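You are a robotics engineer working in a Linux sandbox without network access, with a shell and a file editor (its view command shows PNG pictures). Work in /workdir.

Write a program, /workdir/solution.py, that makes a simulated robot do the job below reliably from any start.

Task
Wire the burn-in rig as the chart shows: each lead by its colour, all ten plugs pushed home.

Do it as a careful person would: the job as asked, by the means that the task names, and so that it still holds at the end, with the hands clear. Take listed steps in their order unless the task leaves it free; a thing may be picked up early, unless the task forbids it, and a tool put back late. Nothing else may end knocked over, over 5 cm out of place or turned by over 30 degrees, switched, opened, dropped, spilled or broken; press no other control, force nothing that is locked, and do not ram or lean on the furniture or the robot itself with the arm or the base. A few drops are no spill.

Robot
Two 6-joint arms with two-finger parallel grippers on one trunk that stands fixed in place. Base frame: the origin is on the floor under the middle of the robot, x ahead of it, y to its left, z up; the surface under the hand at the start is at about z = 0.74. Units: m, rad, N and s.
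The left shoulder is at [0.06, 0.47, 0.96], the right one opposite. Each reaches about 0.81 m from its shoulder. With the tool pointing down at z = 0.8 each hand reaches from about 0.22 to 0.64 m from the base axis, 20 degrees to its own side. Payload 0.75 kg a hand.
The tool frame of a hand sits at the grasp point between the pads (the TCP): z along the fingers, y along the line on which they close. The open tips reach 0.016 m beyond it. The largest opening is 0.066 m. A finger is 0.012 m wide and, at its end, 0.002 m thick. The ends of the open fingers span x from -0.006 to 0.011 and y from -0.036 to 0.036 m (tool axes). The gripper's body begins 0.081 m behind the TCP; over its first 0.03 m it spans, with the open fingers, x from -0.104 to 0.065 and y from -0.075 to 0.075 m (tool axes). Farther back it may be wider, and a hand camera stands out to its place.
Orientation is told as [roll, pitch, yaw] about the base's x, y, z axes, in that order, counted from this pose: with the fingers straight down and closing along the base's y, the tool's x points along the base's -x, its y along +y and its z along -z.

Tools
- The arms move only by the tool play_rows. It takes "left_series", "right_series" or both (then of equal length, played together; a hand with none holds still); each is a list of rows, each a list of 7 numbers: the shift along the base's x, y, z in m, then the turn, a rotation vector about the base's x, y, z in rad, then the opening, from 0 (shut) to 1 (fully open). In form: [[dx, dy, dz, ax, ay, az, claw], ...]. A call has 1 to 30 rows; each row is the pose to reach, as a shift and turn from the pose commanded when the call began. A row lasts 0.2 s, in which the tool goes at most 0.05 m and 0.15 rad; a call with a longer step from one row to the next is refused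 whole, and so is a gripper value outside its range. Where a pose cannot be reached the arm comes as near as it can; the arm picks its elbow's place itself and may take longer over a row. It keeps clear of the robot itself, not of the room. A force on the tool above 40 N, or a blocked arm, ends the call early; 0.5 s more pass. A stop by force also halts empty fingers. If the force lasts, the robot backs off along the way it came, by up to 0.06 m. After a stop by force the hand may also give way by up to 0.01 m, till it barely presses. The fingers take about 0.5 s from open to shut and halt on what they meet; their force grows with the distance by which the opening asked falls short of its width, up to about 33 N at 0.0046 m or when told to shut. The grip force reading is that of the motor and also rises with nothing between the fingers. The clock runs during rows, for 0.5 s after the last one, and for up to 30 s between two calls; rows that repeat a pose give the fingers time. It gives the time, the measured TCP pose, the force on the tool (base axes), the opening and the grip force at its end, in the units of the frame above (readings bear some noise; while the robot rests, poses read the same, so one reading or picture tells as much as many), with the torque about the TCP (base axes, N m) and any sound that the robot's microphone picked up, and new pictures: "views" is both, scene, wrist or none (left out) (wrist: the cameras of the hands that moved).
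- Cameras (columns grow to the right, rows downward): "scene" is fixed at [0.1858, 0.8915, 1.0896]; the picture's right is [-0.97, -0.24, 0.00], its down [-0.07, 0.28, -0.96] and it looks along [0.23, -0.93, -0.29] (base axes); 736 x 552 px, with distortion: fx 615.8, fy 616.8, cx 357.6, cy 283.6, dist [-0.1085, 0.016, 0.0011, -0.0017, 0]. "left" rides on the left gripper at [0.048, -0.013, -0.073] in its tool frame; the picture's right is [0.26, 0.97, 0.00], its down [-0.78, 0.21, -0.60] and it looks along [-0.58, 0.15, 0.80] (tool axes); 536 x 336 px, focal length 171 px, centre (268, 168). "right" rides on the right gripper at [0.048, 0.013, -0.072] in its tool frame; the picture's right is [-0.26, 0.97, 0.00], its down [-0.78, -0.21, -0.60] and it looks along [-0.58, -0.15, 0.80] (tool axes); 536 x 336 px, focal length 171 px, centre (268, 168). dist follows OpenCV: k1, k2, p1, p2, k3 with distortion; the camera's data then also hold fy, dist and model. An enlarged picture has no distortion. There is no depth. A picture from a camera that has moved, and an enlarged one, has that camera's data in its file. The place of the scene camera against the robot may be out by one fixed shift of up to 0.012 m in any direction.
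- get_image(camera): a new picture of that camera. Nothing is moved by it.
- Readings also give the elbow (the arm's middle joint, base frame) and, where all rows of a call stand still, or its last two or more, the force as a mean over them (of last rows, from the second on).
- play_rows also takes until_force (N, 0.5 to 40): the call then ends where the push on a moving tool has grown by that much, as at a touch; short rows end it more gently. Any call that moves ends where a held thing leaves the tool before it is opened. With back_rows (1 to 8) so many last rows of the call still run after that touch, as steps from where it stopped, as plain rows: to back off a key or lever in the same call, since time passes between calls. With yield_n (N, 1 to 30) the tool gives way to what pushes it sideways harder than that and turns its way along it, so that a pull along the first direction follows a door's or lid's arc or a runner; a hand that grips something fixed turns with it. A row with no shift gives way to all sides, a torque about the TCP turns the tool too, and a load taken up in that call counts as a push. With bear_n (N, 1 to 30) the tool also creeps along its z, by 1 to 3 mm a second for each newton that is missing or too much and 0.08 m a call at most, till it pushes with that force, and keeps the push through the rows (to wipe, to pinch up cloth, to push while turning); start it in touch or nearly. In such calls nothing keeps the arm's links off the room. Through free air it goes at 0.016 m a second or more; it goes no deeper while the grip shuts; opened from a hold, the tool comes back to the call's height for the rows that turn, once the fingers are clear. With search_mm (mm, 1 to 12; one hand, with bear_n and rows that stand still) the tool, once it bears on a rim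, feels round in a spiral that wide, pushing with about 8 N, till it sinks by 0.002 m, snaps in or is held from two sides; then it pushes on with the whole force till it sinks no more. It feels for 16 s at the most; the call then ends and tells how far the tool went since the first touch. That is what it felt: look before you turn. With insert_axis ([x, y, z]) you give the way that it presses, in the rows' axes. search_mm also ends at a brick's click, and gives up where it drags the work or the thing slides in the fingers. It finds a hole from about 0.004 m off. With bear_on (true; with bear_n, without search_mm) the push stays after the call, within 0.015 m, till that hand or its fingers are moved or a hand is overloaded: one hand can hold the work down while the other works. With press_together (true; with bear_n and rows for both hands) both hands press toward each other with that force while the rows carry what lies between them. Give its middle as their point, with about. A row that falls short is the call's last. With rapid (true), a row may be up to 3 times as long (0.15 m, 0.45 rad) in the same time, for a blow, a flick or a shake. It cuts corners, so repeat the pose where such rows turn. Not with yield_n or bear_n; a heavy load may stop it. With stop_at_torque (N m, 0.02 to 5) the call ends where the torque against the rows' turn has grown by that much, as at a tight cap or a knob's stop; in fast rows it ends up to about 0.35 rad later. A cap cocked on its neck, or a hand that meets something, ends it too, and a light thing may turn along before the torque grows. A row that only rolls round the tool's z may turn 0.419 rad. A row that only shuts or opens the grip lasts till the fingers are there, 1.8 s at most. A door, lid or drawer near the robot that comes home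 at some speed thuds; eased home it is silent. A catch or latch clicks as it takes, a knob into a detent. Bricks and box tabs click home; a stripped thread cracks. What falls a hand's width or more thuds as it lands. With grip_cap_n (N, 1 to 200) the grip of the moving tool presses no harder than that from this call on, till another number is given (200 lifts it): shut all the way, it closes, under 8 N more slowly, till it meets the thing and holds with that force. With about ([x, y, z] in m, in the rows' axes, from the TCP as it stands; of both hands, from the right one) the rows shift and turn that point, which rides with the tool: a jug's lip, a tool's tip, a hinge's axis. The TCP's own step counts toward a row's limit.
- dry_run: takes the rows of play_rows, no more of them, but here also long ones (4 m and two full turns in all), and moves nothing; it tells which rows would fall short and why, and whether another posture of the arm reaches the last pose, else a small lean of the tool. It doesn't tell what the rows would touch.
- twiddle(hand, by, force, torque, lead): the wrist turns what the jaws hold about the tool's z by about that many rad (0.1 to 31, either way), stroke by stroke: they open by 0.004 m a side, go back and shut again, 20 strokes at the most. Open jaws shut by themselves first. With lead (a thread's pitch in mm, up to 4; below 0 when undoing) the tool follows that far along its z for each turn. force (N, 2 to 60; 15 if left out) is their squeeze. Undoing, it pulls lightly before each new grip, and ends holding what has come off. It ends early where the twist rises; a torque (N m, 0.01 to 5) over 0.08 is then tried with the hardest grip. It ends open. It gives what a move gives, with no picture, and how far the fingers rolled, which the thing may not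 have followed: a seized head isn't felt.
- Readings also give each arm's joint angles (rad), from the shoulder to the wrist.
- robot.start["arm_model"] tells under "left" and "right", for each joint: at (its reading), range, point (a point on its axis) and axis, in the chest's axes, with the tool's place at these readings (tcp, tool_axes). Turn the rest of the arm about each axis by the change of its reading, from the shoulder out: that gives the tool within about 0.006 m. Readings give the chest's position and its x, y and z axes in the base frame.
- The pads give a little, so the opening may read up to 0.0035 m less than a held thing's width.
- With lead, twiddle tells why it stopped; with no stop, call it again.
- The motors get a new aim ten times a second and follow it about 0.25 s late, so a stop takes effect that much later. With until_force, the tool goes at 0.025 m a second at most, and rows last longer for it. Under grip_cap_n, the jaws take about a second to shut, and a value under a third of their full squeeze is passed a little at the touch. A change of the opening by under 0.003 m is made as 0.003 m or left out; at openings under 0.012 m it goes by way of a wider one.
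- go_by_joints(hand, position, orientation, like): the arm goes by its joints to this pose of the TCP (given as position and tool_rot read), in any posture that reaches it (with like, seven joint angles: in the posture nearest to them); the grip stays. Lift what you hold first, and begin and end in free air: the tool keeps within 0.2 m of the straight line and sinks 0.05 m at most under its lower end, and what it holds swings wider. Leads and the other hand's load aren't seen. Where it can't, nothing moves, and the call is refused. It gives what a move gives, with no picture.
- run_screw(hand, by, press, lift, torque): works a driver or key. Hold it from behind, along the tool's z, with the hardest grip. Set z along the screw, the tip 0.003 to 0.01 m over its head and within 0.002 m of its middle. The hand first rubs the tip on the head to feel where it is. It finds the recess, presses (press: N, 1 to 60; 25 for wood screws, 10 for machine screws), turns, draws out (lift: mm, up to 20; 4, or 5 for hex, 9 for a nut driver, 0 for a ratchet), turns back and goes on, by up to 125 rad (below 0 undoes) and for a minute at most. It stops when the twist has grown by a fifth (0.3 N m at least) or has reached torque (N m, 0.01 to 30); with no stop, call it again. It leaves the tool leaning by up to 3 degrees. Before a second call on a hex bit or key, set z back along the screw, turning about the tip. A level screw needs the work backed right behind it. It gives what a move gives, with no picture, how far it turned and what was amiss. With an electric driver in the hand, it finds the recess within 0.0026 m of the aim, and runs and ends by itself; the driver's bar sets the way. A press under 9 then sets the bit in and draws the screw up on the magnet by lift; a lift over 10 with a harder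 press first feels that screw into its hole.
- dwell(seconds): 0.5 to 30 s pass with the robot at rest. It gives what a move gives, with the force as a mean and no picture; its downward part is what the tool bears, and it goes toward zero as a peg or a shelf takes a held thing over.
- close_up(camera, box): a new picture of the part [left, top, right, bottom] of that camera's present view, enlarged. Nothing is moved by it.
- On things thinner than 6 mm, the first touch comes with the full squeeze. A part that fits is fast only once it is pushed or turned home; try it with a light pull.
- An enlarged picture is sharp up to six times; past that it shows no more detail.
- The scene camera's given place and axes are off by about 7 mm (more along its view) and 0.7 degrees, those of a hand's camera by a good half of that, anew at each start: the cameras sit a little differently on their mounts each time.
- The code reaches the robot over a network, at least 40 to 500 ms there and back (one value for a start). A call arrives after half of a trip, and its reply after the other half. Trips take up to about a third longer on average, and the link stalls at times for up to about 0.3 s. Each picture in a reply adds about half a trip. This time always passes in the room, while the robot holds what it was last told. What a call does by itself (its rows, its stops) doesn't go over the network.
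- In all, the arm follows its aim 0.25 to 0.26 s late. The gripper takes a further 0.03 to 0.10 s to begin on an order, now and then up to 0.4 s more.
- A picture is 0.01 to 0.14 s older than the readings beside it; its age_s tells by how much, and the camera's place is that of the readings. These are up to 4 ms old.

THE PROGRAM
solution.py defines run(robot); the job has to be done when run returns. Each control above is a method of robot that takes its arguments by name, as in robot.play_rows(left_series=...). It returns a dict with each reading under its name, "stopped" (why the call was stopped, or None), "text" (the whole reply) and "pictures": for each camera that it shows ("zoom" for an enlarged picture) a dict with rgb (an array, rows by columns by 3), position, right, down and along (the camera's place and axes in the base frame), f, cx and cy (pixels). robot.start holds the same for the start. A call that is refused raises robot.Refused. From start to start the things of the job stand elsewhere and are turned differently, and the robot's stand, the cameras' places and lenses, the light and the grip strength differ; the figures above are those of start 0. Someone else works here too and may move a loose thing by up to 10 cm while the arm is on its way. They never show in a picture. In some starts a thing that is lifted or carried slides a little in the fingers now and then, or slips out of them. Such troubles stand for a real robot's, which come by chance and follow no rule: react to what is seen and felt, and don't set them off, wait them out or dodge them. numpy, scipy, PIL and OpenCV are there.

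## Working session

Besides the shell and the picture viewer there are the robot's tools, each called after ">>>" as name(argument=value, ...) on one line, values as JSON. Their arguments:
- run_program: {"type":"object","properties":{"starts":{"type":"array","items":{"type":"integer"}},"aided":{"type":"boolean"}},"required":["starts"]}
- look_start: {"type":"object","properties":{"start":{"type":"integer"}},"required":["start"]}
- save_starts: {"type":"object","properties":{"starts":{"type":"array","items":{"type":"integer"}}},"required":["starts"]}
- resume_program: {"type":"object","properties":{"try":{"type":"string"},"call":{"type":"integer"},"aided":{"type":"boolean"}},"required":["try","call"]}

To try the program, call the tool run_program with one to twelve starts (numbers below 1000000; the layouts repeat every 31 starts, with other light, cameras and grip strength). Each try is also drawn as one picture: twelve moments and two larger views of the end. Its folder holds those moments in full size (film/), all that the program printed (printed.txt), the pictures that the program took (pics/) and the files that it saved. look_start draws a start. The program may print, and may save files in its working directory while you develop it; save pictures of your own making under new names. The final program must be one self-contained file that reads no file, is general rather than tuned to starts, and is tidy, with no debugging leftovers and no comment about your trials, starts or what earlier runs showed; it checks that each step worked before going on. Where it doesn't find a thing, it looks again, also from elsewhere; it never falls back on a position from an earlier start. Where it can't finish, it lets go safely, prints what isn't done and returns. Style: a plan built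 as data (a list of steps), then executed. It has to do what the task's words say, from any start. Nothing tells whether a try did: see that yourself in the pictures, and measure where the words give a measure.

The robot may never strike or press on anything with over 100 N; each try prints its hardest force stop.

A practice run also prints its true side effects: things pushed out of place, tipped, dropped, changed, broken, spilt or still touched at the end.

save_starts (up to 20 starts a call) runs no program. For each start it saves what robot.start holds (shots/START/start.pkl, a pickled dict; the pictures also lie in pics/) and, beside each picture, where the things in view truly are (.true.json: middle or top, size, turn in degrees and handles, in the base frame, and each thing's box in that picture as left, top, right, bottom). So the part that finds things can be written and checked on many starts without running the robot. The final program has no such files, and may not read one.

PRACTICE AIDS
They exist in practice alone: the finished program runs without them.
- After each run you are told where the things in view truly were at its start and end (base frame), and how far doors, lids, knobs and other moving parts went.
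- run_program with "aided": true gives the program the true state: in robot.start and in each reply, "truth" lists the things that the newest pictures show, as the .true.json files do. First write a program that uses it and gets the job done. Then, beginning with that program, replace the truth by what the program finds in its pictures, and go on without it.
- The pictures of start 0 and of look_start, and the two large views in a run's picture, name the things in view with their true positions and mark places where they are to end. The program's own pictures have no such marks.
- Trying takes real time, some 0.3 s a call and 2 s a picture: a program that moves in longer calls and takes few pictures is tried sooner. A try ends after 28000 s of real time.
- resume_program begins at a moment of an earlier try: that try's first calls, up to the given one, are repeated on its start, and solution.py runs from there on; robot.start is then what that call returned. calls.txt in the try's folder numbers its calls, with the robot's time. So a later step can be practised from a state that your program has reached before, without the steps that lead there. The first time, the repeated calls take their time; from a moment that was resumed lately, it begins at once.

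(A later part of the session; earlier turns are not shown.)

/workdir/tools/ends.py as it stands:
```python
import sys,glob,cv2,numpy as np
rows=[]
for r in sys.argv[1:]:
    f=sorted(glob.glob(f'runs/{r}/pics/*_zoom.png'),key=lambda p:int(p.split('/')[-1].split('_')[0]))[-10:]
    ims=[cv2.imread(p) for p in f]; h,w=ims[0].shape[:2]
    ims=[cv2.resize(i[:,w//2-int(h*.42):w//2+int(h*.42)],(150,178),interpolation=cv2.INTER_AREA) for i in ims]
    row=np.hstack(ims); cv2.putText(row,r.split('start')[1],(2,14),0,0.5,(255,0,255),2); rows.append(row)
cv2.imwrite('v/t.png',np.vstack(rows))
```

>>> run_program(starts=[5021,5022,5023,5024,5025,5026,5027,5028,5029,5030])

```text
start 5021: the program ran to its end; ended at 1067 s after 648 calls; force stops 0; side effects: none; picture: runs/058_start5021/film.png
truly, at the start (base frame, m): red lead middle [0.394, 0.098, 0.743]; red plug middle [0.353, 0.366, 0.746], turned 8.0 degrees; red plug middle [0.446, -0.168, 0.749], turned -166.0 degrees; yellow lead middle [0.419, -0.059, 0.744]; yellow plug middle [0.444, 0.171, 0.746], turned 2.0 degrees; yellow plug middle [0.385, -0.287, 0.746], turned 175.0 degrees; green lead middle [0.261, -0.033, 0.743]; green plug middle [0.228, 0.237, 0.746], turned 7.0 degrees; green plug middle [0.293, -0.302, 0.746], turned -173.0 degrees; blue lead middle [0.443, -0.202, 0.743]; blue plug middle [0.423, 0.068, 0.746], turned 8.0 degrees; blue plug middle [0.46, -0.473, 0.746], turned -176.0 degrees; white lead middle [0.353, -0.139, 0.742]; white plug middle [0.32, 0.217, 0.746], turned 5.0 degrees; white plug middle [0.385, -0.494, 0.746], turned -175.0 degrees
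truly, at the end (base frame, m): red lead middle [0.401, 0.053, 0.751]; red plug middle [0.443, 0.235, 0.77], turned -89.0 degrees; red plug middle [0.443, -0.05, 0.77], turned -89.0 degrees; yellow lead middle [0.39, 0.008, 0.765]; yellow plug middle [0.443, 0.125, 0.77], turned -89.0 degrees; yellow plug middle [0.443, 0.034, 0.77], turned -88.0 degrees; green lead middle [0.303, -0.155, 0.752]; green plug middle [0.442, -0.092, 0.77], turned -90.0 degrees; green plug middle [0.443, -0.225, 0.77], turned -90.0 degrees; blue lead middle [0.395, -0.197, 0.751]; blue plug middle [0.443, -0.008, 0.77], turned -91.0 degrees; blue plug middle [0.444, -0.335, 0.77], turned -90.0 degrees; white lead middle [0.31, 0.108, 0.749]; white plug middle [0.443, 0.335, 0.769], turned -90.0 degrees; white plug middle [0.444, -0.133, 0.77], turned -91.0 degrees
10 of 10 plugs are home.

start 5022: the program ran to its end; ended at 1982 s after 1087 calls; force stops 0; side effects: none; picture: runs/058_start5022/film.png
truly, at the start (base frame, m): red lead middle [0.349, 0.078, 0.743]; red plug middle [0.357, 0.35, 0.746], turned -1.0 degrees; red plug middle [0.342, -0.193, 0.746], turned 179.0 degrees; yellow lead middle [0.492, 0.168, 0.743]; yellow plug middle [0.496, 0.4, 0.746], turned -1.0 degrees; yellow plug middle [0.487, -0.063, 0.746], turned 179.0 degrees; green lead middle [0.279, -0.013, 0.743]; green plug middle [0.296, 0.258, 0.746], turned -4.0 degrees; green plug middle [0.262, -0.284, 0.746], turned 176.0 degrees; blue lead middle [0.445, -0.116, 0.743]; blue plug middle [0.463, 0.155, 0.746], turned -4.0 degrees; blue plug middle [0.427, -0.387, 0.746], turned 176.0 degrees; white lead middle [0.406, 0.089, 0.742]; white plug middle [0.444, 0.444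, 0.746], turned -6.0 degrees; white plug middle [0.367, -0.266, 0.746], turned 174.0 degrees
truly, at the end (base frame, m): red lead middle [0.368, 0.188, 0.752]; red plug middle [0.493, 0.335, 0.77], turned -90.0 degrees; red plug middle [0.493, 0.05, 0.77], turned -90.0 degrees; yellow lead middle [0.463, 0.146, 0.757]; yellow plug middle [0.493, 0.225, 0.77], turned -91.0 degrees; yellow plug middle [0.493, 0.134, 0.77], turned -90.0 degrees; green lead middle [0.37, -0.007, 0.753]; green plug middle [0.493, 0.009, 0.77], turned -91.0 degrees; green plug middle [0.493, -0.125, 0.77], turned -90.0 degrees; blue lead middle [0.375, -0.073, 0.752]; blue plug middle [0.493, 0.092, 0.769], turned -89.0 degrees; blue plug middle [0.493, -0.234, 0.769], turned -91.0 degrees; white lead middle [0.373, 0.171, 0.748]; white plug middle [0.493, 0.435, 0.77], turned -89.0 degrees; white plug middle [0.494, -0.034, 0.769], turned -90.0 degrees
10 of 10 plugs are home.

start 5023: the program ran to its end; ended at 1086 s after 670 calls; force stops 0; side effects: none; picture: runs/058_start5023/film.png
truly, at the start (base frame, m): red lead middle [0.258, 0.078, 0.743]; red plug middle [0.265, 0.348, 0.746], turned -2.0 degrees; red plug middle [0.244, -0.191, 0.746], turned -176.0 degrees; yellow lead middle [0.433, -0.017, 0.743]; yellow plug middle [0.418, 0.214, 0.746], turned 4.0 degrees; yellow plug middle [0.447, -0.248, 0.746], turned -176.0 degrees; green lead middle [0.263, -0.114, 0.743]; green plug middle [0.22, 0.149, 0.746], turned -6.0 degrees; green plug middle [0.315, -0.377, 0.746], turned -170.0 degrees; blue lead middle [0.36, 0.024, 0.743]; blue plug middle [0.348, 0.288, 0.746], turned -2.0 degrees; blue plug middle [0.37, -0.236, 0.746],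 turned 162.0 degrees; white lead middle [0.367, 0.039, 0.743]; white plug middle [0.427, 0.389, 0.746], turned -8.0 degrees; white plug middle [0.316, -0.312, 0.746], turned 172.0 degrees
truly, at the end (base frame, m): red lead middle [0.318, 0.136, 0.751]; red plug middle [0.442, 0.285, 0.77], turned -89.0 degrees; red plug middle [0.443, 0.0, 0.77], turned -91.0 degrees; yellow lead middle [0.349, 0.082, 0.753]; yellow plug middle [0.443, 0.175, 0.77], turned -89.0 degrees; yellow plug middle [0.443, 0.084, 0.77], turned -89.0 degrees; green lead middle [0.317, -0.064, 0.753]; green plug middle [0.443, -0.041, 0.77], turned -92.0 degrees; green plug middle [0.443, -0.174, 0.769], turned -92.0 degrees; blue lead middle [0.344, -0.092, 0.751]; blue plug middle [0.443, 0.042, 0.77], turned -89.0 degrees; blue plug middle [0.443, -0.285, 0.77], turned -91.0 degrees; white lead middle [0.304, 0.131, 0.749]; white plug middle [0.444, 0.385, 0.77], turned -89.0 degrees; white plug middle [0.444, -0.084, 0.77], turned -90.0 degrees
10 of 10 plugs are home.

start 5024: the program ran to its end; ended at 1206 s after 659 calls; force stops 0; side effects: none; picture: runs/058_start5024/film.png
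truly, at the start (base frame, m): red lead middle [0.317, 0.114, 0.743]; red plug middle [0.334, 0.385, 0.746], turned -4.0 degrees; red plug middle [0.273, -0.152, 0.748], turned 158.0 degrees; yellow lead middle [0.419, 0.092, 0.743]; yellow plug middle [0.405, 0.323, 0.746], turned 4.0 degrees; yellow plug middle [0.427, -0.139, 0.746], turned -179.0 degrees; green lead middle [0.258, -0.136, 0.743]; green plug middle [0.251, 0.136, 0.746], turned 2.0 degrees; green plug middle [0.266, -0.407, 0.746], turned -178.0 degrees; blue lead middle [0.446, -0.159, 0.743]; blue plug middle [0.448, 0.113, 0.746], turned 0.0 degrees; blue plug middle [0.443, -0.43, 0.746], turned 180.0 degrees; white lead middle [0.293, -0.042, 0.742]; white plug middle [0.238, 0.31, 0.746], turned 9.0 degrees; white plug middle [0.347, -0.394, 0.746], turned -171.0 degrees
truly, at the end (base frame, m): red lead middle [0.321, 0.141, 0.752]; red plug middle [0.443, 0.285, 0.77], turned -91.0 degrees; red plug middle [0.443, 0.0, 0.77], turned -90.0 degrees; yellow lead middle [0.326, 0.139, 0.755]; yellow plug middle [0.443, 0.175, 0.77], turned -91.0 degrees; yellow plug middle [0.443, 0.084, 0.77], turned -90.0 degrees; green lead middle [0.304, -0.106, 0.752]; green plug middle [0.443, -0.042, 0.77], turned -91.0 degrees; green plug middle [0.443, -0.175, 0.77], turned -90.0 degrees; blue lead middle [0.333, -0.115, 0.751]; blue plug middle [0.442, 0.043, 0.77], turned -93.0 degrees; blue plug middle [0.443, -0.285, 0.77], turned -89.0 degrees; white lead middle [0.308, 0.129, 0.749]; white plug middle [0.442, 0.385, 0.77], turned -90.0 degrees; white plug middle [0.444, -0.084, 0.77], turned -89.0 degrees
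10 of 10 plugs are home.

start 5025: the program ran to its end; ended at 1123 s after 636 calls; force stops 0; side effects: none; picture: runs/058_start5025/film.png
truly, at the start (base frame, m): red lead middle [0.373, 0.126, 0.744]; red plug middle [0.327, 0.388, 0.746], turned -4.0 degrees; red plug middle [0.434, -0.137, 0.746], turned -167.0 degrees; yellow lead middle [0.416, -0.05, 0.743]; yellow plug middle [0.423, 0.182, 0.746], turned -2.0 degrees; yellow plug middle [0.41, -0.281, 0.746], turned 178.0 degrees; green lead middle [0.214, -0.078, 0.743]; green plug middle [0.214, 0.194, 0.746], turned 0.0 degrees; green plug middle [0.213, -0.349, 0.746], turned 180.0 degrees; blue lead middle [0.323, -0.114, 0.743]; blue plug middle [0.322, 0.155, 0.746], turned 11.0 degrees; blue plug middle [0.29, -0.383, 0.746], turned 172.0 degrees; white lead middle [0.355, 0.012, 0.742]; white plug middle [0.38, 0.367, 0.746], turned 5.0 degrees; white plug middle [0.328, -0.344, 0.746], turned 176.0 degrees
truly, at the end (base frame, m): red lead middle [0.326, 0.067, 0.753]; red plug middle [0.443, 0.235, 0.77], turned -90.0 degrees; red plug middle [0.443, -0.05, 0.77], turned -89.0 degrees; yellow lead middle [0.343, 0.032, 0.757]; yellow plug middle [0.443, 0.125, 0.77], turned -90.0 degrees; yellow plug middle [0.443, 0.034, 0.77], turned -89.0 degrees; green lead middle [0.304, -0.15, 0.752]; green plug middle [0.443, -0.092, 0.77], turned -90.0 degrees; green plug middle [0.443, -0.225, 0.77], turned -90.0 degrees; blue lead middle [0.353, -0.129, 0.753]; blue plug middle [0.443, -0.007, 0.77], turned -91.0 degrees; blue plug middle [0.443, -0.335, 0.77], turned -91.0 degrees; white lead middle [0.337, 0.059, 0.749]; white plug middle [0.443, 0.335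, 0.77], turned -89.0 degrees; white plug middle [0.444, -0.134, 0.77], turned -89.0 degrees
10 of 10 plugs are home.

start 5026: the program ran to its end; ended at 1129 s after 666 calls; force stops 0; side effects: none; picture: runs/058_start5026/film.png
truly, at the start (base frame, m): red lead middle [0.382, 0.028, 0.743]; red plug middle [0.412, 0.298, 0.746], turned -6.0 degrees; red plug middle [0.351, -0.242, 0.746], turned 174.0 degrees; yellow lead middle [0.465, 0.104, 0.743]; yellow plug middle [0.488, 0.334, 0.746], turned -2.0 degrees; yellow plug middle [0.429, -0.125, 0.746], turned 171.0 degrees; green lead middle [0.291, 0.01, 0.743]; green plug middle [0.301, 0.281, 0.746], turned -2.0 degrees; green plug middle [0.281, -0.262, 0.746], turned 178.0 degrees; blue lead middle [0.42, -0.116, 0.743]; blue plug middle [0.413, 0.155, 0.746], turned 2.0 degrees; blue plug middle [0.428, -0.387, 0.746], turned -178.0 degrees; white lead middle [0.436, -0.158, 0.744]; white plug middle [0.256, 0.065, 0.746], turned 84.0 degrees; white plug middle [0.452, -0.498, 0.746], turned 179.0 degrees
truly, at the end (base frame, m): red lead middle [0.38, 0.063, 0.752]; red plug middle [0.493, 0.235, 0.77], turned -90.0 degrees; red plug middle [0.493, -0.05, 0.77], turned -89.0 degrees; yellow lead middle [0.377, 0.066, 0.755]; yellow plug middle [0.493, 0.126, 0.77], turned -91.0 degrees; yellow plug middle [0.493, 0.034, 0.77], turned -88.0 degrees; green lead middle [0.354, -0.149, 0.753]; green plug middle [0.493, -0.092, 0.77], turned -90.0 degrees; green plug middle [0.493, -0.225, 0.77], turned -90.0 degrees; blue lead middle [0.377, -0.162, 0.751]; blue plug middle [0.493, -0.007, 0.77], turned -91.0 degrees; blue plug middle [0.493, -0.335, 0.77],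 turned -90.0 degrees; white lead middle [0.393, 0.092, 0.749]; white plug middle [0.493, 0.335, 0.77], turned -90.0 degrees; white plug middle [0.494, -0.134, 0.77], turned 90.0 degrees
10 of 10 plugs are home.

start 5027: the program ran to its end; ended at 1140 s after 620 calls; force stops 0; side effects: none; picture: runs/058_start5027/film.png
truly, at the start (base frame, m): red lead middle [0.328, 0.03, 0.743]; red plug middle [0.318, 0.302, 0.746], turned 3.0 degrees; red plug middle [0.338, -0.241, 0.746], turned -175.0 degrees; yellow lead middle [0.469, -0.036, 0.743]; yellow plug middle [0.485, 0.195, 0.746], turned -4.0 degrees; yellow plug middle [0.454, -0.267, 0.746], turned 176.0 degrees; green lead middle [0.287, -0.098, 0.743]; green plug middle [0.263, 0.172, 0.746], turned 5.0 degrees; green plug middle [0.31, -0.369, 0.746], turned -175.0 degrees; blue lead middle [0.426, -0.095, 0.743]; blue plug middle [0.41, 0.176, 0.746], turned 3.0 degrees; blue plug middle [0.442, -0.366, 0.746], turned -177.0 degrees; white lead middle [0.35, 0.014, 0.742]; white plug middle [0.333, 0.37, 0.746], turned 1.0 degrees; white plug middle [0.349, -0.341, 0.746], turned 170.0 degrees
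truly, at the end (base frame, m): red lead middle [0.368, 0.086, 0.753]; red plug middle [0.493, 0.235, 0.77], turned -90.0 degrees; red plug middle [0.493, -0.05, 0.77], turned -89.0 degrees; yellow lead middle [0.383, 0.102, 0.753]; yellow plug middle [0.493, 0.125, 0.77], turned -91.0 degrees; yellow plug middle [0.493, 0.034, 0.77], turned -90.0 degrees; green lead middle [0.354, -0.16, 0.753]; green plug middle [0.493, -0.092, 0.77], turned -90.0 degrees; green plug middle [0.493, -0.225, 0.77], turned -90.0 degrees; blue lead middle [0.377, -0.16, 0.75]; blue plug middle [0.493, -0.008, 0.77], turned -91.0 degrees; blue plug middle [0.493, -0.335, 0.77], turned -90.0 degrees; white lead middle [0.354, 0.085, 0.749]; white plug middle [0.494, 0.335, 0.769], turned -90.0 degrees; white plug middle [0.494, -0.134, 0.77], turned -90.0 degrees
10 of 10 plugs are home.

start 5028: the program ran to its end; ended at 1378 s after 686 calls; force stops 0; side effects: none; picture: runs/058_start5028/film.png
truly, at the start (base frame, m): red lead middle [0.367, 0.134, 0.743]; red plug middle [0.386, 0.404, 0.746], turned -4.0 degrees; red plug middle [0.347, -0.137, 0.746], turned 176.0 degrees; yellow lead middle [0.479, 0.008, 0.743]; yellow plug middle [0.48, 0.239, 0.746], turned 0.0 degrees; yellow plug middle [0.477, -0.224, 0.746], turned 180.0 degrees; green lead middle [0.3, -0.023, 0.743]; green plug middle [0.263, 0.246, 0.746], turned 8.0 degrees; green plug middle [0.337, -0.292, 0.746], turned -172.0 degrees; blue lead middle [0.432, -0.009, 0.743]; blue plug middle [0.443, 0.262, 0.746], turned -2.0 degrees; blue plug middle [0.421, -0.28, 0.746], turned 178.0 degrees; white lead middle [0.401, -0.109, 0.742]; white plug middle [0.39, 0.248, 0.746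], turned 2.0 degrees; white plug middle [0.413, -0.465, 0.746], turned -178.0 degrees
truly, at the end (base frame, m): red lead middle [0.367, 0.093, 0.753]; red plug middle [0.493, 0.235, 0.77], turned -90.0 degrees; red plug middle [0.493, -0.05, 0.77], turned -89.0 degrees; yellow lead middle [0.378, 0.066, 0.752]; yellow plug middle [0.493, 0.126, 0.77], turned -93.0 degrees; yellow plug middle [0.493, 0.034, 0.77], turned -88.0 degrees; green lead middle [0.354, -0.158, 0.752]; green plug middle [0.493, -0.092, 0.77], turned -88.0 degrees; green plug middle [0.493, -0.225, 0.77], turned -89.0 degrees; blue lead middle [0.391, -0.148, 0.751]; blue plug middle [0.493, -0.007, 0.77], turned -91.0 degrees; blue plug middle [0.493, -0.334, 0.77], turned -91.0 degrees; white lead middle [0.384, 0.06, 0.749]; white plug middle [0.493, 0.335, 0.77], turned -90.0 degrees; white plug middle [0.494, -0.134, 0.77], turned -90.0 degrees
10 of 10 plugs are home.

start 5029: the program ran to its end; ended at 1052 s after 661 calls; force stops 0; side effects: none; picture: runs/058_start5029/film.png
truly, at the start (base frame, m): red lead middle [0.277, 0.046, 0.743]; red plug middle [0.26, 0.317, 0.746], turned 2.0 degrees; red plug middle [0.287, -0.224, 0.746], turned -177.0 degrees; yellow lead middle [0.403, 0.012, 0.744]; yellow plug middle [0.419, 0.243, 0.746], turned -4.0 degrees; yellow plug middle [0.384, -0.217, 0.746], turned -180.0 degrees; green lead middle [0.306, -0.181, 0.743]; green plug middle [0.346, -0.45, 0.746], turned -172.0 degrees; blue lead middle [0.399, -0.104, 0.743]; blue plug middle [0.34, 0.158, 0.746], turned 20.0 degrees; blue plug middle [0.444, -0.371, 0.746], turned -168.0 degrees; white lead middle [0.398, 0.079, 0.754]; white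 plug middle [0.328, 0.421, 0.746], turned 17.0 degrees; white plug middle [0.51, -0.226, 0.805], turned -125.0 degrees
truly, at the end (base frame, m): red lead middle [0.327, 0.115, 0.752]; red plug middle [0.443, 0.285, 0.77], turned -89.0 degrees; red plug middle [0.443, 0.0, 0.77], turned -89.0 degrees; yellow lead middle [0.382, 0.06, 0.757]; yellow plug middle [0.443, 0.175, 0.769], turned -88.0 degrees; yellow plug middle [0.443, 0.084, 0.77], turned -89.0 degrees; green lead middle [0.308, -0.089, 0.752]; green plug middle [0.443, -0.042, 0.77], turned -90.0 degrees; green plug middle [0.443, -0.175, 0.77], turned -90.0 degrees; blue lead middle [0.339, -0.114, 0.752]; blue plug middle [0.443, 0.043, 0.77], turned -92.0 degrees; blue plug middle [0.443, -0.285, 0.77], turned -90.0 degrees; white lead middle [0.348, 0.15, 0.751]; white plug middle [0.444, -0.084, 0.77], turned -90.0 degrees
10 of 10 plugs are home.

start 5030: the program ran to its end; ended at 1133 s after 684 calls; force stops 0; side effects: none; picture: runs/058_start5030/film.png
truly, at the start (base frame, m): red lead middle [0.266, 0.032, 0.743]; red plug middle [0.285, 0.301, 0.746], turned -5.0 degrees; red plug middle [0.242, -0.238, 0.746], turned 175.0 degrees; yellow lead middle [0.434, 0.116, 0.743]; yellow plug middle [0.436, 0.348, 0.746], turned 0.0 degrees; yellow plug middle [0.445, -0.115, 0.746], turned -175.0 degrees; green lead middle [0.247, -0.051, 0.743]; green plug middle [0.264, 0.219, 0.748], turned 5.0 degrees; green plug middle [0.219, -0.321, 0.746], turned 175.0 degrees; blue lead middle [0.405, 0.053, 0.743]; blue plug middle [0.383, 0.323, 0.746], turned 2.0 degrees; blue plug middle [0.428, -0.217, 0.746], turned -176.0 degrees; white lead middle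 [0.403, 0.101, 0.744]; white plug middle [0.417, 0.454, 0.746], turned -3.0 degrees; white plug middle [0.377, -0.252, 0.746], turned 177.0 degrees
truly, at the end (base frame, m): red lead middle [0.318, 0.14, 0.752]; red plug middle [0.443, 0.285, 0.77], turned -90.0 degrees; red plug middle [0.443, 0.0, 0.77], turned -90.0 degrees; yellow lead middle [0.35, 0.069, 0.753]; yellow plug middle [0.443, 0.174, 0.77], turned -89.0 degrees; yellow plug middle [0.443, 0.083, 0.77], turned -88.0 degrees; green lead middle [0.304, -0.101, 0.752]; green plug middle [0.443, -0.042, 0.77], turned -91.0 degrees; green plug middle [0.443, -0.175, 0.77], turned -90.0 degrees; blue lead middle [0.372, -0.073, 0.753]; blue plug middle [0.443, 0.042, 0.771], turned -89.0 degrees; blue plug middle [0.443, -0.285, 0.77], turned -91.0 degrees; white lead middle [0.303, 0.143, 0.748]; white plug middle [0.444, 0.385, 0.77], turned -90.0 degrees; white plug middle [0.444, -0.084, 0.77], turned -90.0 degrees
10 of 10 plugs are home.
```

View /workdir/runs/057_start5013/film.png

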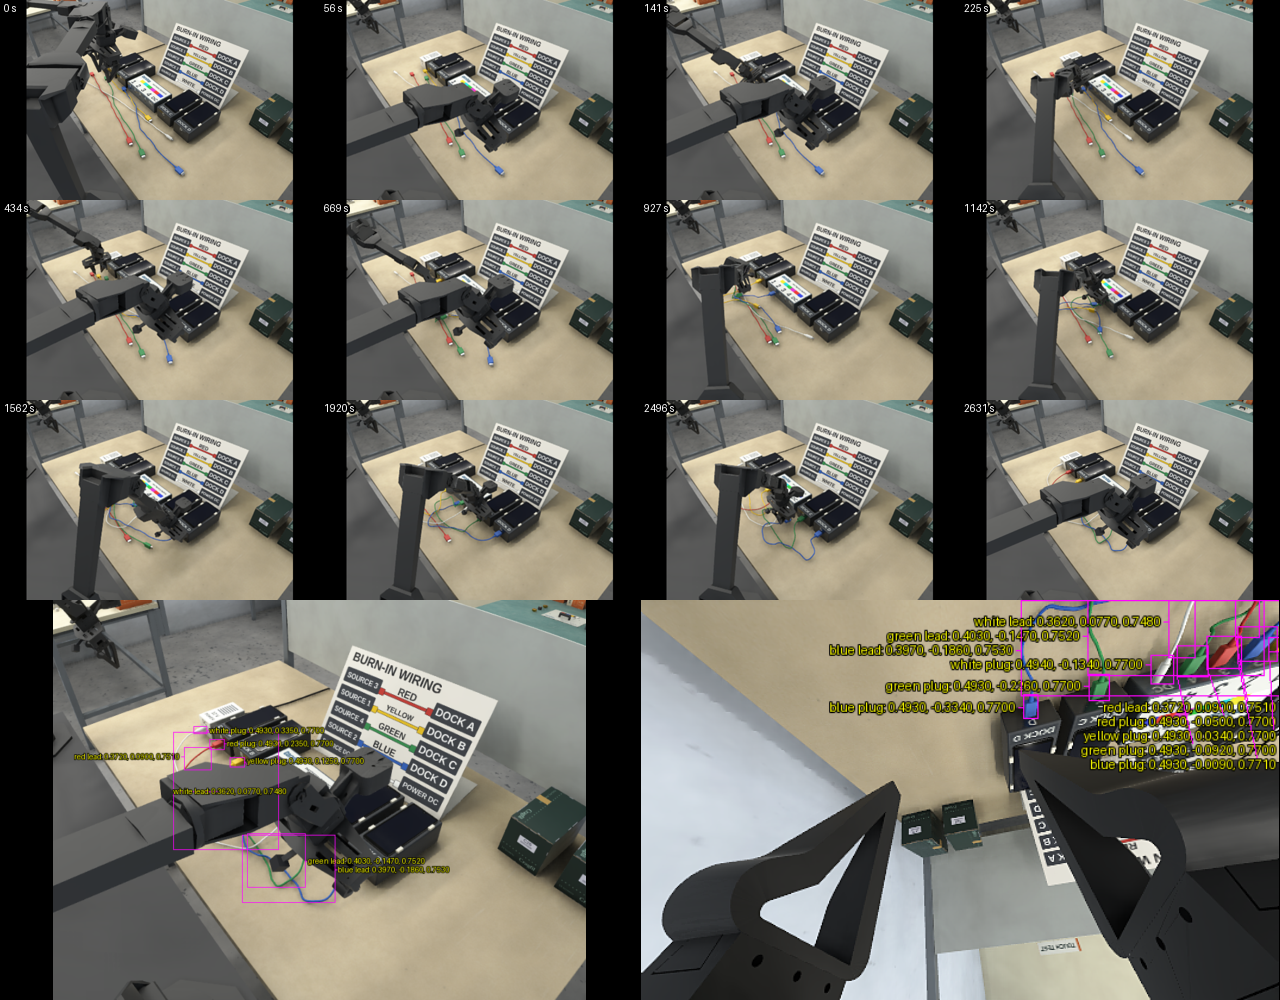

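```bash
cd /workdir && python tools/ends.py 058_start5029 058_start5022 057_start5013 057_start5015 && for d in runs/05[678]_start50*; do cmp -s $d/solution.py solution.py || echo DIFF $d; done; cat runs/05[678]_start50*/printed.txt | sort | uniq -c; grep -c "" solution.py
```

```text
     31 10 of 10 plugs are home.
1948
```

View /workdir/v/t.png

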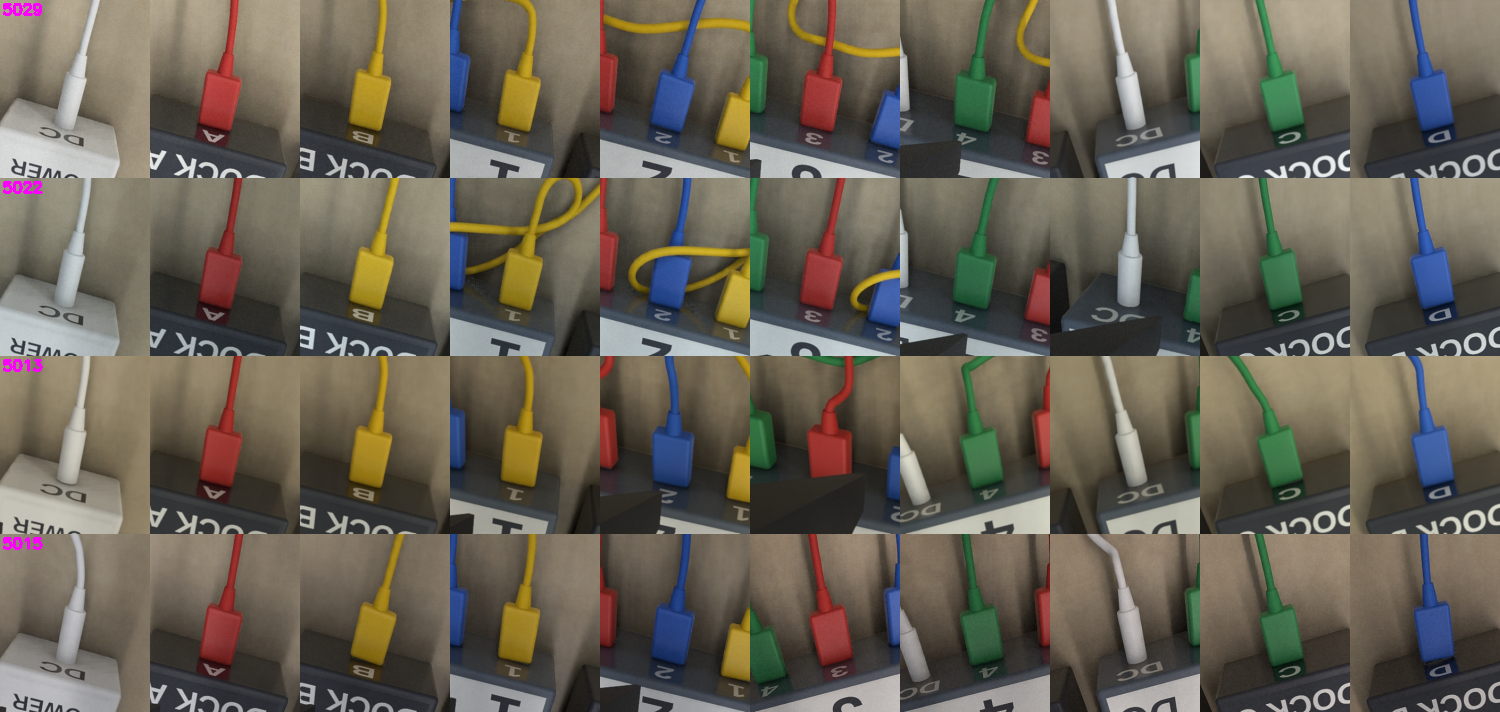

